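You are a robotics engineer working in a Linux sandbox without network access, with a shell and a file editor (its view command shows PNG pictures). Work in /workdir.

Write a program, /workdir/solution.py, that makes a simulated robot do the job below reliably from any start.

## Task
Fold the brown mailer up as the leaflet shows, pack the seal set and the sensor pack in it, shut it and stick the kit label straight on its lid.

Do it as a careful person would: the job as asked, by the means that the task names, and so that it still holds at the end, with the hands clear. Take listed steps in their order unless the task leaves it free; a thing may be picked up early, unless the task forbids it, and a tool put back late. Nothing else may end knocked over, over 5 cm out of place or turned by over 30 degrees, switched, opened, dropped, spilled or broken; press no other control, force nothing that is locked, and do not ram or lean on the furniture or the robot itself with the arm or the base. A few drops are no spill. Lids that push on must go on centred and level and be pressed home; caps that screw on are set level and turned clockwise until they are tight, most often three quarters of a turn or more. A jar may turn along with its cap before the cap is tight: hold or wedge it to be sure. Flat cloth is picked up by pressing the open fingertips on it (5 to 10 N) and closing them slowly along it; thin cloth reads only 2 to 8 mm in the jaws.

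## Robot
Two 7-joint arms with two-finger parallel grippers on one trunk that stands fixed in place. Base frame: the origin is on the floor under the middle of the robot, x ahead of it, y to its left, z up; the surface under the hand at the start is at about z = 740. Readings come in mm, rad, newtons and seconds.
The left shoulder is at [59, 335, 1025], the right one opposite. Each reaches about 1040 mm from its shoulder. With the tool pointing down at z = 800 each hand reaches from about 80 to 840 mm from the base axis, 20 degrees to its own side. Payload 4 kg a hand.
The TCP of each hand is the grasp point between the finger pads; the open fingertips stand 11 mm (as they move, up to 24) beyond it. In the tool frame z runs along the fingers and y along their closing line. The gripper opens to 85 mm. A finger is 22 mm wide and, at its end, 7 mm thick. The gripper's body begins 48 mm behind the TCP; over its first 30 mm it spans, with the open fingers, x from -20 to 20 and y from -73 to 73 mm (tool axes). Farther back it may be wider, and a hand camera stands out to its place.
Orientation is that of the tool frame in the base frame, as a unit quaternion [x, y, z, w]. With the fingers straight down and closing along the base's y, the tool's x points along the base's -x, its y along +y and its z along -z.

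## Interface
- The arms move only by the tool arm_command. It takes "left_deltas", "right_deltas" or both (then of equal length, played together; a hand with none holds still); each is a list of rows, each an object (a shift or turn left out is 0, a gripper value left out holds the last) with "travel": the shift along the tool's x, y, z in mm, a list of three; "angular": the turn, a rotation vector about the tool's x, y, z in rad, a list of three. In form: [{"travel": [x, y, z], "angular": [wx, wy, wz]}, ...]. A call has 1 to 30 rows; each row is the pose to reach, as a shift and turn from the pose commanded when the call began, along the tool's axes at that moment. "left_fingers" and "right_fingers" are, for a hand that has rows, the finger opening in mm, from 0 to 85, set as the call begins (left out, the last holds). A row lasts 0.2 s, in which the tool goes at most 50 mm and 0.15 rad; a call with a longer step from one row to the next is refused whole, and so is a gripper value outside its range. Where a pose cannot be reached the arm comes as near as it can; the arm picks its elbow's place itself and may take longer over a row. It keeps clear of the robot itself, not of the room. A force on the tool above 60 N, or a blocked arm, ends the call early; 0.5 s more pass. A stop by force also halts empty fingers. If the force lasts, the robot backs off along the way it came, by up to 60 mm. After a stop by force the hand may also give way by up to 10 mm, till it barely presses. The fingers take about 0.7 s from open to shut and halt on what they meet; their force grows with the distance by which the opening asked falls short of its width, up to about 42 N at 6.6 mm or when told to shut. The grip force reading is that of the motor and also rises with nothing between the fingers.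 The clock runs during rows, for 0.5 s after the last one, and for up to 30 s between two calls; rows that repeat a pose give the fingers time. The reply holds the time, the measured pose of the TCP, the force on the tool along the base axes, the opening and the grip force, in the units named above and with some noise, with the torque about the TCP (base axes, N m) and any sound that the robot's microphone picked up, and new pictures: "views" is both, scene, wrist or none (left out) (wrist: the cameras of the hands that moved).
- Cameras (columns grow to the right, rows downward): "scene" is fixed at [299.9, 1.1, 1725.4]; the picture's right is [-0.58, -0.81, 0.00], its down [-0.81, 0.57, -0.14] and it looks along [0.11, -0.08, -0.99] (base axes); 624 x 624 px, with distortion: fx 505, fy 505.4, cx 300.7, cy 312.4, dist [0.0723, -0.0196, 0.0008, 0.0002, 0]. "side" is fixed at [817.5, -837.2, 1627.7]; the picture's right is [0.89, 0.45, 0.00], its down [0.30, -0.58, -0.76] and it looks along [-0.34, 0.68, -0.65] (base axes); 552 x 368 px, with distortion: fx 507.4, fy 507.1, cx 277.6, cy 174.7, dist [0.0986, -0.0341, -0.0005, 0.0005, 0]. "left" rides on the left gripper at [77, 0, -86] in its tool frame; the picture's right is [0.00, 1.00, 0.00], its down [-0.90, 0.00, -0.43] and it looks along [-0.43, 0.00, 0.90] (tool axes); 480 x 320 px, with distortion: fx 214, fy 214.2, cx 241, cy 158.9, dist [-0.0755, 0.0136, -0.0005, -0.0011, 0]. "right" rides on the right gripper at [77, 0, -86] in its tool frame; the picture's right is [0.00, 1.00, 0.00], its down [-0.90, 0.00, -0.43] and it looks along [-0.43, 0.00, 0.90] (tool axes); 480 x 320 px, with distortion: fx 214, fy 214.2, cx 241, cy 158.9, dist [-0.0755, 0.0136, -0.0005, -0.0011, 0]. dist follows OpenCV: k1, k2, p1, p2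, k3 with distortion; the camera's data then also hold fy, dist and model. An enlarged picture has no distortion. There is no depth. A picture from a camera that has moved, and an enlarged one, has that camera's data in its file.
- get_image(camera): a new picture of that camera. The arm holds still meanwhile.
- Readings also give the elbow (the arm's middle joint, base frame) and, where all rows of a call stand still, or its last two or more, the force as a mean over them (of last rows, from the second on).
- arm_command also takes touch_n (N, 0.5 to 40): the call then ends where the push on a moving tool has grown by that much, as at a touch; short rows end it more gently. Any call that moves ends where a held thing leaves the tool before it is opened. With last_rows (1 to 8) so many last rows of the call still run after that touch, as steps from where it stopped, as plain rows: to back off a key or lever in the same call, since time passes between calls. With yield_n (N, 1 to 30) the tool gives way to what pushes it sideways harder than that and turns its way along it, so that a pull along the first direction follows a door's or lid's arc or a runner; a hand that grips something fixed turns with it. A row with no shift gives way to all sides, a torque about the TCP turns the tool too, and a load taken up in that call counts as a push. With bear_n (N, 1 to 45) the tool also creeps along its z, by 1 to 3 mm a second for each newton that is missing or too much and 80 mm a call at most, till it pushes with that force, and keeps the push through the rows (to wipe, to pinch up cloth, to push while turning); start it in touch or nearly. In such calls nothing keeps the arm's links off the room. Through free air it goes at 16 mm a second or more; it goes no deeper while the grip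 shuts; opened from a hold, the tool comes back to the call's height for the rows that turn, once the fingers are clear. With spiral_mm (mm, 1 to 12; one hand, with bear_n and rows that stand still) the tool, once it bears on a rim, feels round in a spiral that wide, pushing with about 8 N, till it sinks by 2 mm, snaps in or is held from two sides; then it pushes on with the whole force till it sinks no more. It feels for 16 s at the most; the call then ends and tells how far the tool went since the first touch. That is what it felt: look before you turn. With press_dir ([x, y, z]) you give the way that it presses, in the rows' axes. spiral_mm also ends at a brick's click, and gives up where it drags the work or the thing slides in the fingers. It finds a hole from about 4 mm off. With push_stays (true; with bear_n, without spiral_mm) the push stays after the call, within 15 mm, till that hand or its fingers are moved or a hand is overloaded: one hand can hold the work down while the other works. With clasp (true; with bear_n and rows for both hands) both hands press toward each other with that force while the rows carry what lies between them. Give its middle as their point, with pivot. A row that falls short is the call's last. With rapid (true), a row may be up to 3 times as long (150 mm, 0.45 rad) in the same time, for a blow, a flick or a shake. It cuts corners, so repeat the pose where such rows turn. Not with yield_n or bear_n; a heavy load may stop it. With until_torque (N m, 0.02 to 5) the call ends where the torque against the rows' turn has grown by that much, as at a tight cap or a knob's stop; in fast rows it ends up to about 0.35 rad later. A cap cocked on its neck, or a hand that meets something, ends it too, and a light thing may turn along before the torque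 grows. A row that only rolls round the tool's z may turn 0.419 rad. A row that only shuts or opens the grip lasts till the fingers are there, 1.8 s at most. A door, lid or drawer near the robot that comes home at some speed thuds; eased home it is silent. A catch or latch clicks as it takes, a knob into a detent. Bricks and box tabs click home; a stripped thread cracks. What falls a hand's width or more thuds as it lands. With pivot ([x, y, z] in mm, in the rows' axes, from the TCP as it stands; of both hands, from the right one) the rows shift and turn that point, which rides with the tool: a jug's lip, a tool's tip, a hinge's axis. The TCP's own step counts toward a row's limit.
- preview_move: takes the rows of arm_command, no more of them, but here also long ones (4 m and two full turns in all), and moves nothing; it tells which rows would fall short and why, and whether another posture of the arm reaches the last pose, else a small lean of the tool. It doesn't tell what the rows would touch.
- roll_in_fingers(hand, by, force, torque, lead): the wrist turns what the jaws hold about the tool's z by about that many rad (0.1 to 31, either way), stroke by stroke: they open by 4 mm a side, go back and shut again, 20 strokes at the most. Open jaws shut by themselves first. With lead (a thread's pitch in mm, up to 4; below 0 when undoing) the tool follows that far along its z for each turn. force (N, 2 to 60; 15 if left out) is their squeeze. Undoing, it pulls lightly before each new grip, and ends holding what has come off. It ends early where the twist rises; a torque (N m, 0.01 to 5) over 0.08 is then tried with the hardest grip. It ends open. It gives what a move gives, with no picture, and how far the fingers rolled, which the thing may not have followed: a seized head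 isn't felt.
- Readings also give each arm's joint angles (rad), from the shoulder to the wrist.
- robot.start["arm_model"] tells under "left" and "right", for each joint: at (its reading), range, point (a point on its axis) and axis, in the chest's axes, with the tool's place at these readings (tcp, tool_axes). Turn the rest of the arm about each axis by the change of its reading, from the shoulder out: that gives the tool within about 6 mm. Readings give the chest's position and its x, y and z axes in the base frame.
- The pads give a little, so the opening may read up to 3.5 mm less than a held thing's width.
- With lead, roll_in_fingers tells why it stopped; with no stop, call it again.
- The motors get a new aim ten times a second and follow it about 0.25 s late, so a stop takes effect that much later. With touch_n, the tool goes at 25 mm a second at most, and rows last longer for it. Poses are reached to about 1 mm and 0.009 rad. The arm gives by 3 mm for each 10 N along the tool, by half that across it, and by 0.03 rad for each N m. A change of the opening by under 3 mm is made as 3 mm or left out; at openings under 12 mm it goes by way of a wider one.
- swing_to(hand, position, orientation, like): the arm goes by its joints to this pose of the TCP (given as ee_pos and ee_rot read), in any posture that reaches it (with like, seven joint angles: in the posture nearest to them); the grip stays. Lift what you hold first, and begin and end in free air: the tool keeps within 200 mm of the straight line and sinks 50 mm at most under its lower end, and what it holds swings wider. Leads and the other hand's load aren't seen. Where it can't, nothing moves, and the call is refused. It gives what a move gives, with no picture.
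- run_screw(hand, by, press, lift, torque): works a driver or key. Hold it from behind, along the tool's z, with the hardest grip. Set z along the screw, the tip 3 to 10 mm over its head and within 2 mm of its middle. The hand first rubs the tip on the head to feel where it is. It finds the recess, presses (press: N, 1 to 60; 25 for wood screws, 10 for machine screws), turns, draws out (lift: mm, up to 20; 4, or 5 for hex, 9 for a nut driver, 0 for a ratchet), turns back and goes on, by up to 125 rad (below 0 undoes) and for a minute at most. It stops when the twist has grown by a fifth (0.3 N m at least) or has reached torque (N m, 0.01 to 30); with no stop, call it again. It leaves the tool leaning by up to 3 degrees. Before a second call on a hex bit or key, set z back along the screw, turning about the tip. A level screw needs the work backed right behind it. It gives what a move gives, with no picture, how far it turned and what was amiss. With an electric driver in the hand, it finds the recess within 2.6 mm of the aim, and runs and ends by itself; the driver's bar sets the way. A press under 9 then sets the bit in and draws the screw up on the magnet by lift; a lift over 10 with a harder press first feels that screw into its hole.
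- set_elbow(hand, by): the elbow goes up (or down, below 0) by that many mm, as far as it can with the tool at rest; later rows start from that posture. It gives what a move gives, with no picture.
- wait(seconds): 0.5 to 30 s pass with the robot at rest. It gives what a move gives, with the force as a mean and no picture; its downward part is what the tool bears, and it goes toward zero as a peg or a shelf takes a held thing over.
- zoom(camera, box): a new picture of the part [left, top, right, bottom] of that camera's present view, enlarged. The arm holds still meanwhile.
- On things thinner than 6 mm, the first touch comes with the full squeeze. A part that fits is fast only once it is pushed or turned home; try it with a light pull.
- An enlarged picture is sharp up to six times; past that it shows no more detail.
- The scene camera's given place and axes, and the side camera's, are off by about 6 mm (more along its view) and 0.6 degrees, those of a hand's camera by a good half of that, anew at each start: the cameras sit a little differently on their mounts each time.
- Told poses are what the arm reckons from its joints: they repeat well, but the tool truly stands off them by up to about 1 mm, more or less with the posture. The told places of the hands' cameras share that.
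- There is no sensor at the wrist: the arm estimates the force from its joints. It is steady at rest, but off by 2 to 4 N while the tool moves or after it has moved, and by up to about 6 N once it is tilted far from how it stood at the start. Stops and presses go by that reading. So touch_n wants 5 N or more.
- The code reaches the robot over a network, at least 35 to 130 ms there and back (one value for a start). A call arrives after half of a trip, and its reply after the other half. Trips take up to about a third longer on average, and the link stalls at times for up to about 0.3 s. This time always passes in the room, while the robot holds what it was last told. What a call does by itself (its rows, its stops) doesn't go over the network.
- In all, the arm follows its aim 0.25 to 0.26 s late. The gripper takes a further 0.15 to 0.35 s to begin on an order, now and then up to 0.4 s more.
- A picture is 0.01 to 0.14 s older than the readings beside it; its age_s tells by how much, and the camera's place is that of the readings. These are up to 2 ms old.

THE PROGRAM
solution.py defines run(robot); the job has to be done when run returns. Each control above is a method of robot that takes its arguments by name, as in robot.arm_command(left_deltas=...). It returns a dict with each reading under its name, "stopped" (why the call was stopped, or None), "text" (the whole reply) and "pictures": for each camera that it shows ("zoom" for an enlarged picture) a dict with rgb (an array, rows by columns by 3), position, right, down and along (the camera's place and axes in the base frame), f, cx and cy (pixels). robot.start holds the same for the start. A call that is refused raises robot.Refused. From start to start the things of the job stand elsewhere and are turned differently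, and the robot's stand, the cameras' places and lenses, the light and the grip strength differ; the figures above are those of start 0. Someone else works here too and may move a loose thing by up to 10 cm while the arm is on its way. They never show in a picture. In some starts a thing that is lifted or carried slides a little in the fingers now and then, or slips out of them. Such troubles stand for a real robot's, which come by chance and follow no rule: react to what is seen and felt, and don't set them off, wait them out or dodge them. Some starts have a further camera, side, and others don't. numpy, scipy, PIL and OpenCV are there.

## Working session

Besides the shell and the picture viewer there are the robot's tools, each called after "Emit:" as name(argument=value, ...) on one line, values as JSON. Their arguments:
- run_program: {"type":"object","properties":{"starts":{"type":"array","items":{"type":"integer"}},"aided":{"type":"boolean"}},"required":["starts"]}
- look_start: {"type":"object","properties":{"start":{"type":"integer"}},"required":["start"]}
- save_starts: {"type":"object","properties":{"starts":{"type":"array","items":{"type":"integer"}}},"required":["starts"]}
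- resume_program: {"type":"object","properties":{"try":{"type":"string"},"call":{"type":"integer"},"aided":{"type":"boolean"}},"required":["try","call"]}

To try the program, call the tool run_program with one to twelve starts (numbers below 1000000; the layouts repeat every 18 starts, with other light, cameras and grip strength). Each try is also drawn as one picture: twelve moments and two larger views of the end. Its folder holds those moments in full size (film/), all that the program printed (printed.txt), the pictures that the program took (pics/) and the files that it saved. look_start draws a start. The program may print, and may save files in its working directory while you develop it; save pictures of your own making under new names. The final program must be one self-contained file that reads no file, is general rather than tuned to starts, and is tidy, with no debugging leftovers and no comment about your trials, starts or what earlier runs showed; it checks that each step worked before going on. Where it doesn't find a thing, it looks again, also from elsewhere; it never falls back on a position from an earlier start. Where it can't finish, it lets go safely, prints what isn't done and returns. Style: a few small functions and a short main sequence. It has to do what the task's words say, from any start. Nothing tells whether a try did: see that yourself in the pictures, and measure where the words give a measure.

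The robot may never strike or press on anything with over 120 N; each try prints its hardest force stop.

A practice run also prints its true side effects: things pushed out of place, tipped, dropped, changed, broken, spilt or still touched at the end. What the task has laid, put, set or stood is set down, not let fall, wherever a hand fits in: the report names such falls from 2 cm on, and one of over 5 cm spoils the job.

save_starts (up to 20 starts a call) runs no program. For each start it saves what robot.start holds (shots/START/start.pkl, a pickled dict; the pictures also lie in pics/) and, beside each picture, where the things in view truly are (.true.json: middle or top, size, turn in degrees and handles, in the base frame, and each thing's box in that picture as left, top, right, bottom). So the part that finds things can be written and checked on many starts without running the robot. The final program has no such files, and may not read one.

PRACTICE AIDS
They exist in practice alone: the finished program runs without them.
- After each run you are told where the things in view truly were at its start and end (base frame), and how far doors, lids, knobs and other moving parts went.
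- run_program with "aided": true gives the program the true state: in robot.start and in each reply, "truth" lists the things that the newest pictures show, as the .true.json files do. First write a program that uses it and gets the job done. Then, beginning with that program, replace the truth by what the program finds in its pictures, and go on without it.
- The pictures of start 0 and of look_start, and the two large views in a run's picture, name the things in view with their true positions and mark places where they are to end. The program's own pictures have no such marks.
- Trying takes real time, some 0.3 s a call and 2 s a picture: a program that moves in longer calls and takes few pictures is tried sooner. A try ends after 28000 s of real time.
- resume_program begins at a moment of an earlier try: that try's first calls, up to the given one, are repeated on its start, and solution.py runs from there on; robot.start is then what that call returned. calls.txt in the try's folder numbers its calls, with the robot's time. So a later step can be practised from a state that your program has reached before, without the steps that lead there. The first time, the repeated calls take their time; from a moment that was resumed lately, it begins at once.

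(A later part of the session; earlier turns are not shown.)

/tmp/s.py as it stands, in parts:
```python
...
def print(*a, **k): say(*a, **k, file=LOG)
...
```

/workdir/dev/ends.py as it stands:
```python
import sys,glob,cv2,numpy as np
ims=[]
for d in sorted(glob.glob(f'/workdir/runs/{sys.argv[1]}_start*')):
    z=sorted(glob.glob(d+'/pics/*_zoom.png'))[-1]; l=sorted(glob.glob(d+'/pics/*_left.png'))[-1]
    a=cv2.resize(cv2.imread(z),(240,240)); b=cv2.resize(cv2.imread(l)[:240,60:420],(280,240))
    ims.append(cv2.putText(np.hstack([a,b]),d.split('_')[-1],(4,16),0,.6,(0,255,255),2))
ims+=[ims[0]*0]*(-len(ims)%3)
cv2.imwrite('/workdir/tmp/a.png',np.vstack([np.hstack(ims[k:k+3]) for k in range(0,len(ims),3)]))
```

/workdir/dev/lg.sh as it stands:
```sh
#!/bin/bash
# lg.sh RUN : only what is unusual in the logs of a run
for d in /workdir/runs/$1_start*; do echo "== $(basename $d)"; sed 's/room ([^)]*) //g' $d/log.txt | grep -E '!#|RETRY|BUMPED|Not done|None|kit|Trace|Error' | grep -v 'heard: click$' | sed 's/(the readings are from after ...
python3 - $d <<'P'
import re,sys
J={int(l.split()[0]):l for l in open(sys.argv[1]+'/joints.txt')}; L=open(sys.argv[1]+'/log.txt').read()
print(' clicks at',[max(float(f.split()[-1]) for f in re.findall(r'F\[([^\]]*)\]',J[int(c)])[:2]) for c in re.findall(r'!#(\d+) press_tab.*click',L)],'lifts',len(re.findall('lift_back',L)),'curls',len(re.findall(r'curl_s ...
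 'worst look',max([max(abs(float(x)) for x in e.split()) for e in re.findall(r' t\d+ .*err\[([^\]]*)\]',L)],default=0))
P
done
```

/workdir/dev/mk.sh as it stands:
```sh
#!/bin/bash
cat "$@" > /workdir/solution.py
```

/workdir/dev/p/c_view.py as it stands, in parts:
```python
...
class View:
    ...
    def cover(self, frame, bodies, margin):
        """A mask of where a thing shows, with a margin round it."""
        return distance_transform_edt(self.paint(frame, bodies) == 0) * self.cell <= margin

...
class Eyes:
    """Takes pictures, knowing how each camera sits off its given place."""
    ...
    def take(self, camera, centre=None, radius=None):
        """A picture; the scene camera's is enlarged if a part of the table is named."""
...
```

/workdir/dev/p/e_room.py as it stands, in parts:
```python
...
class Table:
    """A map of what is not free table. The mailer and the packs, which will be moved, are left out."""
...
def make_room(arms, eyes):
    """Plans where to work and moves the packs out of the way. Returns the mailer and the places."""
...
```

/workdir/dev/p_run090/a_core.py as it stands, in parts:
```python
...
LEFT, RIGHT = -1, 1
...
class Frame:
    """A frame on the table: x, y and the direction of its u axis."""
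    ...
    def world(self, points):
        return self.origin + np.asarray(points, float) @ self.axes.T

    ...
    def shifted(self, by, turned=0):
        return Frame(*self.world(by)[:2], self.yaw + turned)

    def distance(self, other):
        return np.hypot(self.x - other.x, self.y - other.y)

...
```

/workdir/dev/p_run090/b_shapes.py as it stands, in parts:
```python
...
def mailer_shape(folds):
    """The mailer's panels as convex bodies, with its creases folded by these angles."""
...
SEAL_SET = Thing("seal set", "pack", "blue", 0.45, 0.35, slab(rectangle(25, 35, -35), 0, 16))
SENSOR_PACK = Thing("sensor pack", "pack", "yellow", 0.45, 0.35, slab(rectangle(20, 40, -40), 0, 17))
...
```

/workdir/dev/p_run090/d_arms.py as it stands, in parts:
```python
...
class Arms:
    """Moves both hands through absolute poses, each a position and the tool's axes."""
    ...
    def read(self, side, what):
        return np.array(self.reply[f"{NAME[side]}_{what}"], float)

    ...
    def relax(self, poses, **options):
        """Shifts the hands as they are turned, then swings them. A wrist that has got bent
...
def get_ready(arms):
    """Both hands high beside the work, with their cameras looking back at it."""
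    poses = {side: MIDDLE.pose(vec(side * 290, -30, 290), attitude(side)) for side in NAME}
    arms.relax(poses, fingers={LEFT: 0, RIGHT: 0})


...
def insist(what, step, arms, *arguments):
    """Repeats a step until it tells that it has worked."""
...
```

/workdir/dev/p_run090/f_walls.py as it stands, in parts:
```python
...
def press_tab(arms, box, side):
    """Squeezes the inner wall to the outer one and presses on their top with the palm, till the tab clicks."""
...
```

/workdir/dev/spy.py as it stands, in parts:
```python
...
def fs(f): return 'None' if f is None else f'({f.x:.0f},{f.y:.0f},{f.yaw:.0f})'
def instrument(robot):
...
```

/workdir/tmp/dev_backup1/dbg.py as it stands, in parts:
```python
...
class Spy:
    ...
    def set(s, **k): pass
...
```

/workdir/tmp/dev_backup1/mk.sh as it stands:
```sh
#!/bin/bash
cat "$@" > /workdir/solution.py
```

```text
truly, at the start (base frame, mm): brown mailer middle [490.0, 165.0, 741.0], turned -102.0 degrees; seal set middle [579.0, 488.0, 748.0], turned -169.0 degrees; brown mailer inside top [494.0, 164.0, 743.0], turned -102.0 degrees; sensor pack middle [739.0, 391.0, 748.0], turned -7.0 degrees; kit label middle [566.0, -307.0, 815.0], turned -87.0 degrees; brown mailer left inner wall middle [527.0, 341.0, 741.0], turned to -0.0 degrees (shut 90.0, open 0.0); brown mailer left wall top middle [521.0, 311.0, 741.0], turned to -0.0 degrees (shut 90.0, open 0.0); brown mailer left outer wall middle [514.0, 279.0, 741.0], turned to -0.0 degrees (shut 90.0, open 0.0); brown mailer left front ear middle [435.0, 286.0, 741.0], turned to -0.0 degrees (shut 90.0, open 0.0); brown mailer left back ear middle [589.0, 254.0, 741.0], turned to 0.0 degrees (shut 90.0, open 0.0); brown mailer right inner wall middle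 [453.0, -11.0, 741.0], turned to -0.0 degrees (shut 90.0, open 0.0); brown mailer right front ear middle [391.0, 76.0, 741.0], turned to -0.0 degrees (shut 90.0, open 0.0); brown mailer right wall top middle [459.0, 19.0, 741.0], turned to -0.0 degrees (shut 90.0, open 0.0); brown mailer right outer wall middle [466.0, 51.0, 741.0], turned to -0.0 degrees (shut 90.0, open 0.0); brown mailer left lid wing middle [665.0, 228.0, 741.0], turned to 0.0 degrees (shut 90.0, open 0.0); brown mailer right back ear middle [544.0, 44.0, 741.0], turned to 0.0 degrees (shut 90.0, open 0.0)
truly, at the end (base frame, mm): brown mailer middle [420.0, 91.0, 741.0], turned -87.0 degrees; seal set middle [423.0, 63.0, 751.0], turned -176.0 degrees; brown mailer inside top [424.0, 91.0, 743.0], turned -87.0 degrees; sensor pack middle [420.0, 131.0, 751.0], turned 1.0 degrees; kit label middle [421.0, 71.0, 798.0], turned -85.0 degrees; brown mailer left wall top middle [415.0, 176.0, 799.0], turned to 84.8 degrees (shut 90.0, open 0.0); brown mailer right wall top middle [425.0, 6.0, 799.0], turned to 89.8 degrees (shut 90.0, open 0.0); brown mailer left outer wall middle [415.0, 180.0, 770.0], turned to 89.5 degrees (shut 90.0, open 0.0); brown mailer right outer wall middle [425.0, 3.0, 770.0], turned to 89.5 degrees (shut 90.0, open 0.0); brown mailer left inner wall middle [415.0, 172.0, 771.0], turned to 94.4 degrees (shut 90.0, open 0.0); brown mailer left front ear middle [386.0, 174.0, 769.0], turned to 89.4 degrees (shut 90.0, open 0.0); brown mailer right inner wall middle [425.0, 10.0, 771.0], turned to 89.5 degrees (shut 90.0, open 0.0); brown mailer left back ear middle [443.0, 178.0, 768.0], turned to 89.5 degrees (shut 90.0, open 0.0); brown mailer right front ear middle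 [396.0, 5.0, 769.0], turned to 89.4 degrees (shut 90.0, open 0.0); brown mailer right back ear middle [453.0, 8.0, 768.0], turned to 89.4 degrees (shut 90.0, open 0.0); brown mailer left lid wing middle [417.0, 163.0, 776.0], turned to 103.1 degrees (shut 90.0, open 0.0)
truly, parts that move: brown mailer left inner wall turns from 90 (shut) to 0 (open) degrees: -0 at the start, -0 to 108.6 on the way, 94.4 at the end; brown mailer left wall top turns from 90 (shut) to 0 (open) degrees: -0 at the start, -0.3 to 98.2 on the way, 84.8 at the end; brown mailer left outer wall turns from 90 (shut) to 0 (open) degrees: -0 at the start, -3.3 to 90.4 on the way, 89.5 at the end; brown mailer left front ear turns from 90 (shut) to 0 (open) degrees: -0 at the start, -53.4 to 167.5 on the way, 89.4 at the end; brown mailer left back ear turns from 90 (shut) to 0 (open) degrees: 0 at the start, -40.5 to 168.9 on the way, 89.5 at the end; brown mailer right inner wall turns from 90 (shut) to 0 (open) degrees: -0 at the start, -0 to 132.8 on the way, 89.5 at the end; brown mailer right front ear turns from 90 (shut) to 0 (open) degrees: -0 at the start, -53.4 to 169.8 on the way, 89.4 at the end; brown mailer right wall top turns from 90 (shut) to 0 (open) degrees: -0 at the start, -1.5 to 94.2 on the way, 89.8 at the end
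 #492 see_on_lid:1247 kit  (422,71,-85) err

start 144: the program ran to its end; ended at 862 s after 492 calls; force stops 0; side effects: none; picture: runs/095_start144/film.png
truly, at the start (base frame, mm): brown mailer middle [368.0, -28.0, 741.0], turned -108.0 degrees; seal set middle [571.0, 192.0, 748.0], turned -169.0 degrees; brown mailer inside top [371.0, -30.0, 743.0], turned -108.0 degrees; sensor pack middle [469.0, 273.0, 748.0], turned 141.0 degrees; kit label middle [508.0, -305.0, 815.0], turned -80.0 degrees; label dispenser middle [591.0, -289.0, 797.0], turned -80.0 degrees; brown mailer right lid wing middle [488.0, -171.0, 741.0], turned to 0.0 degrees (shut 90.0, open 0.0); brown mailer right back ear middle [408.0, -155.0, 741.0], turned to 0.0 degrees (shut 90.0, open 0.0); brown mailer lid middle [518.0, -78.0, 741.0], turned to -0.0 degrees (shut 90.0, open 0.0); brown mailer tuck flap middle [589.0, -102.0, 741.0], turned to -0.0 degrees (shut 90.0, open 0.0); brown mailer left inner wall middle [425.0, 142.0, 741.0], turned to -0.0 degrees (shut 90.0, open 0.0); brown mailer back wall middle [444.0, -54.0, 741.0], turned to -0.0 degrees (shut 90.0, open 0.0); brown mailer left wall top middle [415.0, 113.0, 741.0], turned to -0.0 degrees (shut 90.0, open 0.0); brown mailer left outer wall middle [405.0, 83.0, 741.0], turned to -0.0 degrees (shut 90.0, open 0.0); brown mailer right outer wall middle [331.0, -139.0, 741.0], turned to -0.0 degrees (shut 90.0, open 0.0); brown mailer left back ear middle [476.0, 49.0, 741.0], turned to 0.0 degrees (shut 90.0, open 0.0)
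truly, at the end (base frame, mm): brown mailer middle [412.0, 90.0, 741.0], turned -90.0 degrees; seal set middle [412.0, 60.0, 751.0], turned 180.0 degrees; brown mailer inside top [416.0, 90.0, 743.0], turned -90.0 degrees; sensor pack middle [416.0, 130.0, 751.0], turned 177.0 degrees; kit label middle [413.0, 68.0, 798.0], turned -89.0 degrees; brown mailer left wall top middle [412.0, 175.0, 799.0], turned to 83.2 degrees (shut 90.0, open 0.0); brown mailer right wall top middle [413.0, 5.0, 799.0], turned to 83.1 degrees (shut 90.0, open 0.0); brown mailer left outer wall middle [412.0, 178.0, 770.0], turned to 89.5 degrees (shut 90.0, open 0.0); brown mailer right outer wall middle [413.0, 1.0, 770.0], turned to 89.5 degrees (shut 90.0, open 0.0); brown mailer left inner wall middle [412.0, 171.0, 772.0], turned to 96.0 degrees (shut 90.0, open 0.0); brown mailer left front ear middle [383.0, 175.0, 769.0], turned to 89.4 degrees (shut 90.0, open 0.0); brown mailer right inner wall middle [413.0, 8.0, 772.0], turned to 96.2 degrees (shut 90.0, open 0.0); brown mailer left back ear middle [441.0, 175.0, 768.0], turned to 89.5 degrees (shut 90.0, open 0.0); brown mailer right front ear middle [383.0, 5.0, 769.0], turned to 89.4 degrees (shut 90.0, open 0.0); brown mailer right back ear middle [441.0, 5.0, 768.0], turned to 89.5 degrees (shut 90.0, open 0.0); brown mailer left lid wing middle [413.0, 162.0, 776.0], turned to 103.1 degrees (shut 90.0, open 0.0)
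truly, parts that move: brown mailer right lid wing turns from 90 (shut) to 0 (open) degrees: 0 at the start, 0 to 172 on the way, 102.9 at the end; brown mailer right back ear turns from 90 (shut) to 0 (open) degrees: 0 at the start, -42.3 to 168.4 on the way, 89.5 at the end; brown mailer lid turns from 90 (shut) to 0 (open) degrees: -0 at the start, -3.9 to 91.5 on the way, 91.5 at the end; brown mailer tuck flap turns from 90 (shut) to 0 (open) degrees: -0 at the start, -0 to 116 on the way, 88 at the end; brown mailer left inner wall turns from 90 (shut) to 0 (open) degrees: -0 at the start, -0 to 137.1 on the way, 96 at the end; brown mailer back wall turns from 90 (shut) to 0 (open) degrees: -0 at the start, -1.5 to 155 on the way, 91.1 at the end; brown mailer left wall top turns from 90 (shut) to 0 (open) degrees: -0 at the start, -0.4 to 85.4 on the way, 83.2 at the end; brown mailer left outer wall turns from 90 (shut) to 0 (open) degrees: -0 at the start, -3.7 to 90.6 on the way, 89.5 at the end
 #492 see_on_lid:1247 kit  (413,67,-88) err

start 145: the program ran to its end; ended at 870 s after 473 calls; force stops 0; side effects: none; picture: runs/095_start145/film.png
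truly, at the start (base frame, mm): brown mailer middle [347.0, 5.0, 741.0], turned -79.0 degrees; seal set middle [482.0, 299.0, 748.0], turned 54.0 degrees; brown mailer inside top [351.0, 5.0, 743.0], turned -79.0 degrees; sensor pack middle [406.0, 426.0, 748.0], turned 173.0 degrees; kit label middle [368.0, -288.0, 815.0], turned -98.0 degrees; brown mailer right lid wing middle [521.0, -61.0, 741.0], turned to 0.0 degrees (shut 90.0, open 0.0); brown mailer right back ear middle [444.0, -86.0, 741.0], turned to 0.0 degrees (shut 90.0, open 0.0); label dispenser middle [452.0, -301.0, 797.0], turned -98.0 degrees; brown mailer right inner wall middle [381.0, -172.0, 741.0], turned to -0.0 degrees (shut 90.0, open 0.0); brown mailer right wall top middle [375.0, -142.0, 741.0], turned to -0.0 degrees (shut 90.0, open 0.0); brown mailer right outer wall middle [369.0, -110.0, 741.0], turned to -0.0 degrees (shut 90.0, open 0.0); leaflet middle [754.0, -1.0, 873.0], turned -88.0 degrees; brown mailer lid middle [503.0, 34.0, 741.0], turned to -0.0 degrees (shut 90.0, open 0.0); brown mailer back wall middle [426.0, 20.0, 741.0], turned to -0.0 degrees (shut 90.0, open 0.0); brown mailer tuck flap middle [576.0, 48.0, 741.0], turned to -0.0 degrees (shut 90.0, open 0.0); brown mailer left lid wing middle [485.0, 130.0, 741.0], turned to 0.0 degrees (shut 90.0, open 0.0)
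truly, at the end (base frame, mm): brown mailer middle [421.0, 92.0, 741.0], turned -86.0 degrees; seal set middle [424.0, 63.0, 751.0], turned 3.0 degrees; brown mailer inside top [425.0, 92.0, 743.0], turned -86.0 degrees; sensor pack middle [420.0, 133.0, 751.0], turned -177.0 degrees; kit label middle [422.0, 73.0, 798.0], turned -85.0 degrees; label dispenser middle [452.0, -301.0, 797.0], turned -98.0 degrees; brown mailer left wall top middle [414.0, 177.0, 799.0], turned to 77.9 degrees (shut 90.0, open 0.0); brown mailer right wall top middle [427.0, 7.0, 799.0], turned to 77.8 degrees (shut 90.0, open 0.0); brown mailer left outer wall middle [414.0, 180.0, 770.0], turned to 89.6 degrees (shut 90.0, open 0.0); brown mailer right outer wall middle [427.0, 4.0, 770.0], turned to 89.6 degrees (shut 90.0, open 0.0); brown mailer left inner wall middle [414.0, 173.0, 772.0], turned to 101.2 degrees (shut 90.0, open 0.0); brown mailer right inner wall middle [427.0, 11.0, 772.0], turned to 101.3 degrees (shut 90.0, open 0.0); brown mailer left front ear middle [385.0, 174.0, 769.0], turned to 89.5 degrees (shut 90.0, open 0.0); brown mailer left back ear middle [443.0, 179.0, 768.0], turned to 89.5 degrees (shut 90.0, open 0.0); brown mailer right front ear middle [398.0, 5.0, 769.0], turned to 89.5 degrees (shut 90.0, open 0.0); brown mailer right back ear middle [456.0, 9.0, 768.0], turned to 89.5 degrees (shut 90.0, open 0.0)
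truly, parts that move: brown mailer right lid wing turns from 90 (shut) to 0 (open) degrees: 0 at the start, 0 to 172 on the way, 102.8 at the end; brown mailer right back ear turns from 90 (shut) to 0 (open) degrees: 0 at the start, -46.4 to 169.3 on the way, 89.5 at the end; brown mailer right inner wall turns from 90 (shut) to 0 (open) degrees: -0 at the start, -0 to 131.4 on the way, 101.3 at the end; brown mailer right wall top turns from 90 (shut) to 0 (open) degrees: -0 at the start, -2.3 to 81.4 on the way, 77.8 at the end; brown mailer right outer wall turns from 90 (shut) to 0 (open) degrees: -0 at the start, -1.3 to 90.5 on the way, 89.6 at the end; brown mailer lid turns from 90 (shut) to 0 (open) degrees: -0 at the start, -5.9 to 91.5 on the way, 91.5 at the end; brown mailer back wall turns from 90 (shut) to 0 (open) degrees: -0 at the start, -1.3 to 156 on the way, 91.2 at the end; brown mailer tuck flap turns from 90 (shut) to 0 (open) degrees: -0 at the start, -0 to 116 on the way, 88 at the end
 #473 see_on_lid:1247 kit  (421,72,-85) err

start 146: the program ran to its end; ended at 851 s after 454 calls; force stops 0; side effects: none; picture: runs/095_start146/film.png
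truly, at the start (base frame, mm): brown mailer middle [357.0, -27.0, 741.0], turned -71.0 degrees; seal set middle [460.0, 379.0, 748.0], turned 177.0 degrees; brown mailer inside top [361.0, -26.0, 743.0], turned -71.0 degrees; sensor pack middle [259.0, 218.0, 748.0], turned 160.0 degrees; kit label middle [519.0, -386.0, 815.0], turned -95.0 degrees; brown mailer left lid wing middle [475.0, 117.0, 741.0], turned to 0.0 degrees (shut 90.0, open 0.0); brown mailer left back ear middle [396.0, 100.0, 741.0], turned to 0.0 degrees (shut 90.0, open 0.0); brown mailer tuck flap middle [577.0, 49.0, 741.0], turned to -0.0 degrees (shut 90.0, open 0.0); brown mailer lid middle [507.0, 25.0, 741.0], turned to -0.0 degrees (shut 90.0, open 0.0); brown mailer left inner wall middle [298.0, 143.0, 741.0], turned to -0.0 degrees (shut 90.0, open 0.0); brown mailer left wall top middle [308.0, 113.0, 741.0], turned to -0.0 degrees (shut 90.0, open 0.0); brown mailer left outer wall middle [319.0, 83.0, 741.0], turned to -0.0 degrees (shut 90.0, open 0.0); brown mailer back wall middle [433.0, -1.0, 741.0], turned to -0.0 degrees (shut 90.0, open 0.0); brown mailer right back ear middle [466.0, -103.0, 741.0], turned to 0.0 degrees (shut 90.0, open 0.0); brown mailer right outer wall middle [395.0, -138.0, 741.0], turned to -0.0 degrees (shut 90.0, open 0.0); brown mailer right wall top middle [406.0, -168.0, 741.0], turned to -0.0 degrees (shut 90.0, open 0.0)
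truly, at the end (base frame, mm): brown mailer middle [419.0, 91.0, 741.0], turned -87.0 degrees; seal set middle [424.0, 61.0, 751.0], turned -177.0 degrees; brown mailer inside top [423.0, 91.0, 743.0], turned -87.0 degrees; sensor pack middle [419.0, 132.0, 751.0], turned -176.0 degrees; kit label middle [421.0, 69.0, 798.0], turned -86.0 degrees; brown mailer left wall top middle [414.0, 176.0, 799.0], turned to 77.9 degrees (shut 90.0, open 0.0); brown mailer right wall top middle [423.0, 6.0, 799.0], turned to 78.8 degrees (shut 90.0, open 0.0); brown mailer left outer wall middle [414.0, 179.0, 770.0], turned to 89.6 degrees (shut 90.0, open 0.0); brown mailer right outer wall middle [424.0, 2.0, 770.0], turned to 89.6 degrees (shut 90.0, open 0.0); brown mailer left inner wall middle [415.0, 172.0, 772.0], turned to 101.3 degrees (shut 90.0, open 0.0); brown mailer right inner wall middle [423.0, 10.0, 772.0], turned to 100.3 degrees (shut 90.0, open 0.0); brown mailer left front ear middle [385.0, 174.0, 769.0], turned to 89.5 degrees (shut 90.0, open 0.0); brown mailer right front ear middle [394.0, 4.0, 769.0], turned to 89.5 degrees (shut 90.0, open 0.0); brown mailer right back ear middle [452.0, 7.0, 768.0], turned to 89.5 degrees (shut 90.0, open 0.0); brown mailer left back ear middle [443.0, 177.0, 768.0], turned to 89.5 degrees (shut 90.0, open 0.0); brown mailer left lid wing middle [416.0, 163.0, 776.0], turned to 103.1 degrees (shut 90.0, open 0.0)
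truly, parts that move: brown mailer left lid wing turns from 90 (shut) to 0 (open) degrees: 0 at the start, 0 to 172 on the way, 103.1 at the end; brown mailer left back ear turns from 90 (shut) to 0 (open) degrees: 0 at the start, -44.6 to 168.2 on the way, 89.5 at the end; brown mailer tuck flap turns from 90 (shut) to 0 (open) degrees: -0 at the start, -0 to 116 on the way, 88 at the end; brown mailer lid turns from 90 (shut) to 0 (open) degrees: -0 at the start, -5.2 to 91.5 on the way, 91.5 at the end; brown mailer left inner wall turns from 90 (shut) to 0 (open) degrees: -0 at the start, -0 to 137 on the way, 101.3 at the end; brown mailer left wall top turns from 90 (shut) to 0 (open) degrees: -0 at the start, -0.4 to 80.8 on the way, 77.9 at the end; brown mailer left outer wall turns from 90 (shut) to 0 (open) degrees: -0 at the start, -3.6 to 90.6 on the way, 89.6 at the end; brown mailer back wall turns from 90 (shut) to 0 (open) degrees: -0 at the start, -1.4 to 155.6 on the way, 91.1 at the end
 #454 see_on_lid:1247 kit  (420,69,-86) err
```

```bash
cd /workdir/dev; ./lg.sh 095 | grep -v 'kit\|heard: click' | cut -c1-150; python3 ends.py 095
```

```text
== 095_start134
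   RETRY #32 set the seal set aside
   RETRY #45 set the sensor pack aside
   RETRY #57 set the sensor pack aside
 clicks at [41.0, 7.0] lifts 2 curls 2 worst look 0
== 095_start135
   RETRY #35 set the seal set aside
   RETRY #50 set the sensor pack aside
 clicks at [4.0, 3.0] lifts 2 curls 2 worst look 0
== 095_start136
   RETRY #32 set the seal set aside
   RETRY #47 set the sensor pack aside
 clicks at [3.0, 2.0] lifts 2 curls 2 worst look 0
== 095_start137
   RETRY #32 set the seal set aside
   RETRY #47 set the sensor pack aside
 clicks at [54.0, 7.0] lifts 2 curls 2 worst look 0
== 095_start138
   RETRY #32 set the seal set aside
   RETRY #47 set the sensor pack aside
 clicks at [33.0, 15.0] lifts 2 curls 2 worst look 0
== 095_start139
   RETRY #32 set the seal set aside
   RETRY #47 set the sensor pack aside
 clicks at [36.0, 14.0] lifts 2 curls 2 worst look 0
== 095_start140
   RETRY #32 set the seal set aside
   RETRY #47 set the sensor pack aside
 clicks at [26.0, 6.0] lifts 2 curls 2 worst look 0
== 095_start141
   RETRY #32 set the seal set aside
   RETRY #47 set the sensor pack aside
 clicks at [4.0, 15.0] lifts 2 curls 2 worst look 0
== 095_start142
   RETRY #30 set the seal set aside
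   RETRY #42 set the seal set aside
   RETRY #57 set the sensor pack aside
 clicks at [6.0, 1.0] lifts 2 curls 2 worst look 0
== 095_start144
   RETRY #32 set the seal set aside
   RETRY #47 set the sensor pack aside
 #357 see_inside:1021 sens None err
   RETRY #359 pack the sensor pack
 clicks at [53.0, 13.0] lifts 2 curls 2 worst look 0
== 095_start145
   RETRY #32 set the seal set aside
   RETRY #47 set the sensor pack aside
 clicks at [46.0, 25.0] lifts 2 curls 2 worst look 0
== 095_start146
   RETRY #32 set the seal set aside
   RETRY #47 set the sensor pack aside
 clicks at [43.0, 24.0] lifts 2 curls 2 worst look 0
```

View /workdir/tmp/a.png

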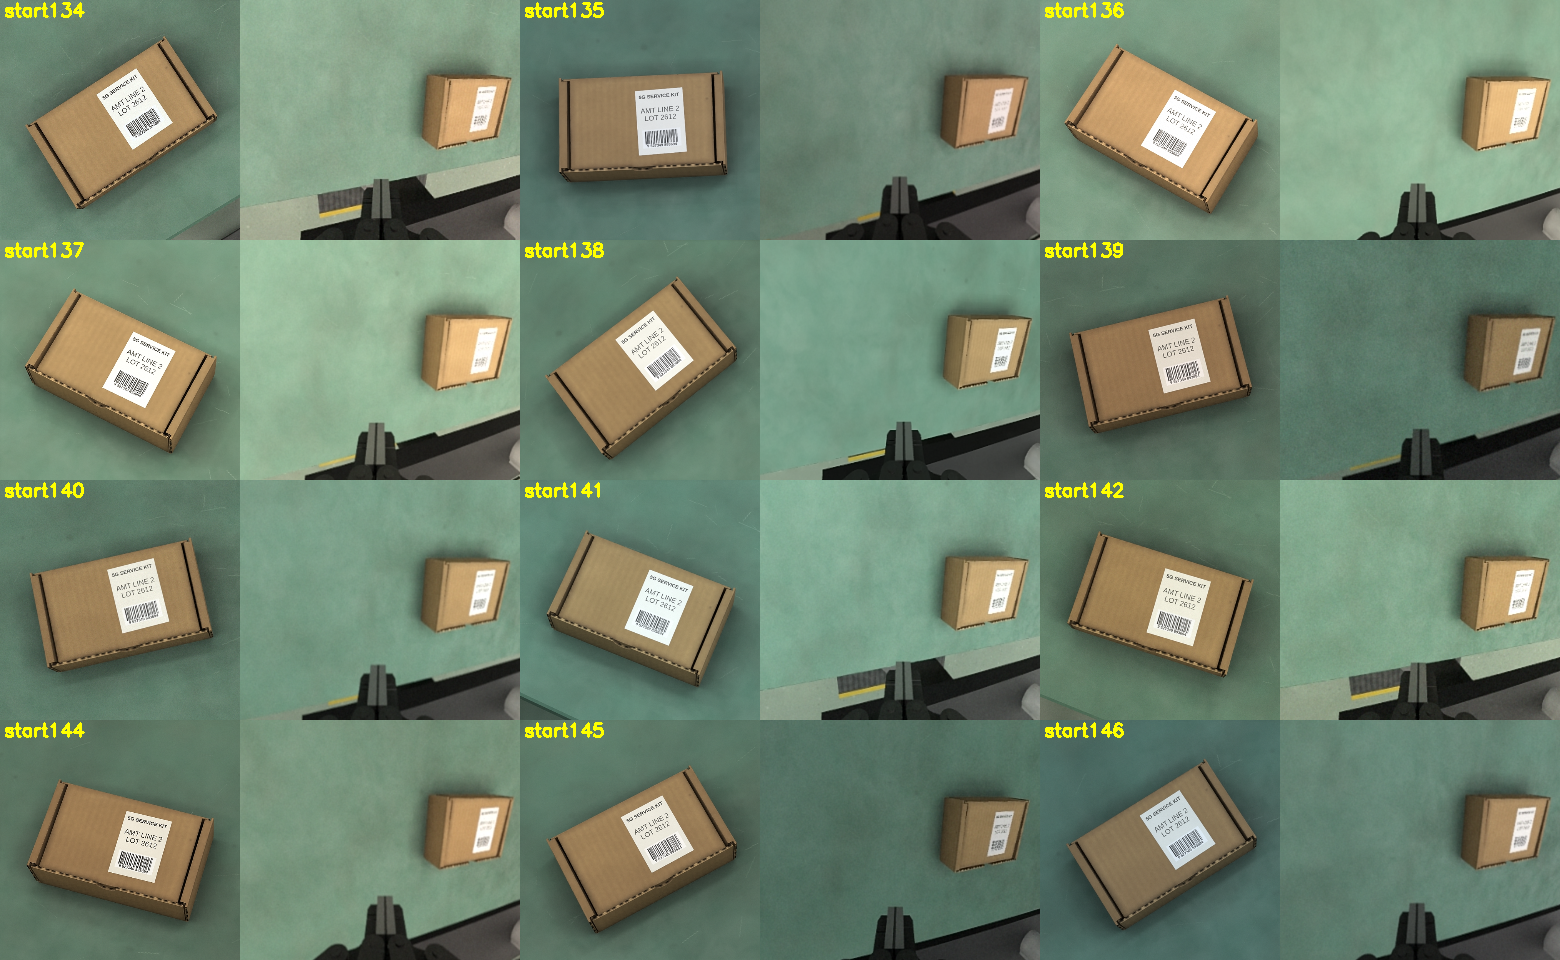

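```bash
cd /workdir/runs; python3 - <<'P'
import re,glob
for d in sorted(glob.glob('09[045]_start*')+glob.glob('089_start*')+glob.glob('083_start*')):
    J=[l for l in open(d+'/joints.txt')]; L=open(d+'/log.txt').read()
    clicks=set(re.findall(r'!#(\d+) press_tab.*click',L)); out=[]; seq=[]
    for l in J:
        if 'press_tab' in l:
            F=re.findall(r'F\[([^\]]*)\]',l); side=1 if not out else 0
            seq.append(f"{float(F[side].split()[-1]):.0f}"+'*'*(l.split()[0] in clicks))
        elif seq: out.append(' '.join(seq[2:-2])); seq=[]
    if out and max(float(x.strip('*')) for x in ' '.join(out).split())>44: print(d[4:],' | '.join(out))
P
```

```text
start113 9 14 2 20 27 32 36 40 43 45* 0 | 23 34 40 43 42 41 39 45 47 56 -2 -1 -1 -2* 4 -1
start114 6 10 21 26 31 35 39 43 45* | 22 36 37 41 29 36 39 45 49 53 -2 -1 -0 -1 -2*
start115 -0 3 8 17 22 26 28* | 23 36 38 41 31 36 46 44 49 56 1 1 1 1 3*
start116 4 8 18 23 27 31 36 40 46 -0 48 2* 4 3 3 2 3 50 | 18 10 21 27 32 36 44 48 52 -1 -2 -1 -2 -2 3 12* -0
start112 3 -1 8 18 22 26 30 33 37* | 25 38 41 26 33 37 45 49 54 3 2 3 3* 11
start114 7 10 21 26 30 34 38 42 44 48* | 21 6* -2
start119 8 11 21 26 30 35 39 43 46 50* | 11*
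start120 9 12 20 25 30 34 38 42 46 51* | 3 3*
start121 12 15 23 28 33 37 42 45 49 54* | -0* 6
start122 4 9 14 22 28 32 36 41 46 6 50 7* 8 53 | 21 27 21 28 33 38 38 49 54 -4 1 2 0 2 8*
start123 10 18 20 27 32 36 41 45 47 51* | 14 28 31 33 35 39*
start124 -1 -2 6 13 21 26 30 34 39 42 46* | 22*
start125 4 10 11 19 22 27 31 35 39 42 6 6* 5 8 9 46 | 12 1* 6
start126 7 9 17 23 27 30 34 1* 39 | 22 36 20 25 33 37 42 47 52 58 -4 -1 -1 -1 2*
start128 4 10 19 24 27 31* -2 | 24 38 46 48 50 37 43 50 55 1 0 1 1 10 22*
start130 8 8 18 23 29 33 37 40 45* | 8 13 17 23*
start131 7 14 24 28 33 37 41 46 51 55 -4 -0 0 -0 8 10 4 20 25 29 34 38* | 19 8 18 23 29 34 39 44 51 55 0 -0 1 1 0 2 8*
start132 11 10 20 26 30 34 38 42 46 49 53* | 9 1 10 18*
start133 7 11 21 25 29 33 38 40 6* 48 | 9 13 20 25*
start124 -1 9 11 20 26 30 33 38 41 45 48* | 15*
start143 1 12 20 28 29 29 32 36 40 44 47 50 0 1 1 1 10 20 26 26 2 26 21 30* | 26 40 48 51 54 10 1 1 1* 7
start149 11 20 22 29 34 38 43 45 47* | 8 12 20 24*
start150 6 11 20 26 31 35 39 45 49 52* | 22 33 36 24 27 32 40 45 50 56 -2 -2 -2 -3 3 7*
start151 10 10 21 27 31 35 40 46 49 52 56* | 6 1 9 18*
start136 1 5 9 19 24 28 32 36 40 3* 47 | 4 11 16 2* 23
start137 11 11 21 28 30 34 38 42 47 50 54* | 26 43 51 54 10 0 -0 -0 7*
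start140 5 10 19 26 30 34 38 44 48 52 56 -3 -1 -2 -1 8 6 0 17 22 26* | 18 26 17 24 30 34 40 44 51 56 -3 -2 -2 -2 1 6*
start141 9 13 21 27 31 35 40 44 47 4* 51 | 15*
start142 6 10 19 24 28 32 37 42 4 48 6* 50 | 22 34 20 24 31 36 40 48 51 56 -0 0 0 1 6 1* 6
start144 10 11 20 26 30 34 39 42 46 50 53* | 9 1 0 8 13*
start145 10 13 22 27 32 36 38 42 46* 2 | 11 13 21 25*
```

```bash
cd /workdir; cd dev; head -c 1800 feas.py; echo ......; head -c 1500 dry.py; echo ......; head -c 1500 sweep.py; ls -lt *.py | head -20
```

```text
hile jaws squeeze.
exec(open('/workdir/dev/off.py').read())
LEAF=[(268,672,-158,707),(208,652,-180,660),(270,650,-200,702),(35,672,-395,685),(320,697,-100,765),(118,852,-300,760),(288,702,-150,677),(138,707,-300,722),(188,732,-225,815),(250,657,-188,707),(100,655,-325,715),(292,652,-130,722),(105,690,-325,715),(225,772,-188,647),(180,702,-250,707),(195,785,-230,785),(255,807,-158,712),(275,615,-155,672)]
EDGE=[175,175,175,230,230,320,175,230,275,230,175,230,230,230,230,275,275,175]
def label(i):
    t=shot(i)[1]['kit label']; return Frame(*t['centre'][:2],t['yaw'])
def sd(Q,lo,hi):
    d=np.maximum(vec(*lo)-Q,Q-vec(*hi)); return (np.linalg.norm(np.maximum(d,0),axis=1)+np.minimum(d.max(1),0)).min()
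def gaps(i,L,box,P,W):
    Q=box.world(P); q=L.local(Q)
    disp=min(sd(q,(-42,3,-50),(42,167,78)),sd(q,(-35,75,-50),(35,160,114)),sd(q,(-26,-36,70),(26,36,76)))
    y0,x0,y1,x1=LEAF[i]; F=Frame((x0+x1)/2,(y0+y1)/2,np.degrees(np.arctan2(y1-y0,x1-x0))); q=F.local(Q)
    leaf=np.maximum(np.maximum((0.5*q[:,2]-q[:,1])*.89,abs(q[:,0])-218),q[:,2]-265).min()
    d=np.concatenate([np.linalg.norm(box.world(w)-(59,-335*k,1025),axis=1) for k,w in W.items() if len(w)])
    return disp,leaf,d.min()-250,733-d.max()
def thin(P):
    k=np.round(P[:,:2]/10).astype(int); o=np.argsort(P[:,2]); _,j=np.unique(k[o],axis=0,return_index=True); return P[o][j]
if __name__=='__main__':
    SW=pickle.load(open('/workdir/tmp/sweeps.pkl','rb')); SW={k:(thin(P),W) for k,(P,W) in SW.items()}
    xs=np.arange(300,561,10); ys=np.arange(200,-161,-10); rows=[]
    for i in map(int,sys.argv[1:] or range(18)):
        L=label(i); ims=[]
        for k,(P,W) in SW.items():
            g=np.array([[gaps(i,L,Frame(x,y),P,W) for y in ys] for x in xs[::-1]]); m=g.min(2); c=g.argmin(2)
            im=np.array([(0,140,255),(200,200,200),(......
"""Dry run: integrates the rows, prints the gaps between hands and card."""
import sys; sys.path.insert(0, '/workdir/dev')
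import geom as G
import numpy as np
from scipy.spatial.transform import Rotation as Ro
N = {'left': -1, 'right': 1}
class Dry:
    Refused = Exception; hands = True
    def __init__(s, box, poses, ang, limit=8, skip=()):
        s.box, s.ang, s.limit, s.skip = box, dict(ang), limit, set(skip)
        s.P = {n: poses[k] for n, k in N.items()}; s.w = {'left': 0., 'right': 0.}; s.n = 0; s.start = s.reply(); s.calls = 0; s.T = {}
    def reply(s):
        r = {'stopped': None, 'text': '', 't': 0, 'pictures': {}}
        for n in N:
            r[n + '_ee_pos'] = s.P[n][0].tolist(); r[n + '_ee_rot'] = Ro.from_matrix(s.P[n][1]).as_quat().tolist()
            r[n + '_grip_width'] = s.w[n]; r[n + '_force'] = [0, 0, 0]; r[n + '_joint angles'] = [0] * 7; r[n + '_grip_force'] = 0
        return r
    def hand(s, n):
        p, R = s.P[n]; return G.placed((s.box.local(p), s.box.axes.T @ R), s.w[n])
    def arm_command(s, **a):
        s.n += 1; P0 = dict(s.P); best = {}; reach = []
        pans = {k: G.panel_points(k, p) for k, p in G.panels(s.ang).items() if k not in s.skip}
        for n in N:
            if n + '_fingers' in a: s.w[n] = a[n + '_fingers']
        count = max(len(a.get(n + '_deltas', [])) for n in N); last = {}
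        for i in range(count):
            moved = False
            for n in N:
                if n + '_deltas' in a:
                    ......
"""Dry run of the stages: what the hands sweep, in the mailer's frame."""
import sys; sys.path.insert(0,'/workdir/dev')
import geom as GE
exec(open('/workdir/dev/off.py').read())
class Fake:
    Refused = ZeroDivisionError
    def __init__(s, box):
        s.box=box; s.P={n: box.pose(vec(k*260,0,200), attitude(k,0,20)) for k,n in NAME.items()}; s.w={n:0. for n in NAME.values()}; s.start=s.reply(); s.rec=[]
    def reply(s):
        r={'stopped':None,'text':'click','t':0,'pictures':{}}
        for n in s.P:
            r[n+'_ee_pos']=s.P[n][0].tolist(); r[n+'_ee_rot']=Rotation.from_matrix(s.P[n][1]).as_quat().tolist()
            r[n+'_grip_width']=max(s.w[n],2.8); r[n+'_force']=[0,0,0]; r[n+'_grip_force']=30
        return r
    def note(s,n): p,R=s.P[n]; s.rec.append((n,s.box.local(p),s.box.axes.T@R,s.w[n],who()))
    def arm_command(s,**a):
        P0=dict(s.P)
        for n in s.P:
            s.w[n]=a.get(n+'_fingers',s.w[n])
            for d in a.get(n+'_deltas',[]):
                p,R=P0[n]; s.P[n]=(p+R@d['travel'],R@Rotation.from_rotvec(d['angular']).as_matrix()); s.note(n)
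        return s.reply()
    def swing_to(s,hand,position,orientation,like=None):
        s.P[hand]=(vec(*position),Rotation.from_quat(orientation).as_matrix()); s.note(hand); return s.reply()
def who():
    f=sys._getframe(3)
    while f.f_code.co_name in ('relax','move','grip','bear','rise','swing','<lambda>','follow','<genexpr>'): f=f.f_back
    return f'{f.f_code.co_name}:{f.f_lineno}'
class F-rw-r--r-- 1 agent agent  1013 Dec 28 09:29 t4.py
-rw-r--r-- 1 agent agent  2835 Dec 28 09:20 stress.py
-rw-r--r-- 1 agent agent  1086 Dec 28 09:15 expo.py
-rw-r--r-- 1 agent agent   670 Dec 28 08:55 lab.py
-rw-r--r-- 1 agent agent  1465 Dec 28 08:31 t3.py
-rw-r--r-- 1 agent agent  2510 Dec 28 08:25 off.py
-rw-r--r-- 1 agent agent   672 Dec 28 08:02 pk.py
-rw-r--r-- 1 agent agent  1040 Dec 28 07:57 cal.py
-rw-r--r-- 1 agent agent   489 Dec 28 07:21 t2.py
-rw-r--r-- 1 agent agent   514 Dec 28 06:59 ends.py
-rw-r--r-- 1 agent agent  6527 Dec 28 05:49 spy.py
-rw-r--r-- 1 agent agent   362 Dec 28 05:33 fk.py
-rw-r--r-- 1 agent agent   841 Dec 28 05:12 fsum.py
-rw-r--r-- 1 agent agent   280 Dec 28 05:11 tones.py
-rw-r--r-- 1 agent agent  1113 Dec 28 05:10 fdbg.py
-rw-r--r-- 1 agent agent  1301 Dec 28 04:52 lookstat.py
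-rw-r--r-- 1 agent agent  2133 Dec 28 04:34 fstat.py
-rw-r--r-- 1 agent agent  4160 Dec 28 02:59 sweep.py
-rw-r--r-- 1 agent agent   984 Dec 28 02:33 plan.py
-rw-r--r-- 1 agent agent   258 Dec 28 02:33 ed.py
```

```bash
cd /workdir/dev
cat > t5.py <<'P'
run0 = run
def run(robot):
    robot = instrument(robot); rng = np.random.default_rng(int(sum(robot.start['left_ee_pos']) * 10))
    arms, eyes = Arms(robot), Eyes(robot); home = dict(arms.aim); tables = []
    init = Table.__init__
    def keep(self, *a): init(self, *a); tables.append(self.taken.copy()); tables.append(self)
    Table.__init__ = keep
    get_ready(arms); mailer, places = make_room(arms, eyes); taken, table = tables
    insist('turn', drag, arms, mailer, places['turn'])
    blank = mailer_shape({})
    for _ in range(3000):
        yaw = -90 + rng.choice([-1, 1]) * rng.uniform(55, 165)
        goal = Frame(*places['turn'].world(45 * V + np.r_[rng.uniform(-30, 90), rng.uniform(-30, 30), 0])[:2], yaw).shifted(-45 * V)
        if (table.view.cover(goal, blank, 10) * taken).sum() < 5: break
    insist('shuffle', drag, arms, mailer, goal)
    table.taken = taken; table.take(goal, blank, 25); spots = []
    for pack, other in ((SEAL_SET, Frame(540, 508)), (SENSOR_PACK, None)):
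        for _ in range(3000):
            spot = Frame(rng.uniform(240, 750), rng.uniform(40, 520), rng.uniform(-148, 28))
            if (table.view.cover(spot, pack.bodies, 20) * table.taken).sum() < 1 and spot.distance(other or spots[0]) > 115: break
        spots.append(spot)
        with suppress(Failed): insist('shuffle', set_aside, arms, eyes, pack, spot)
    arms.relax(home, fingers={LEFT: 85, RIGHT: 85})
    print('\nSHUFFLED', fs(goal), *map(fs, spots)); say('SHUFFLED', G.calls, fs(goal), *map(fs, spots))
    robot.start = dict(G.last, pictures=robot.start['pictures'])
    run0(robot)
    say(open('log.txt').read().split('\n')[-2][:200])
P
./mk.sh p/*.py spy.py t5.py
```

```text
(no output)
```

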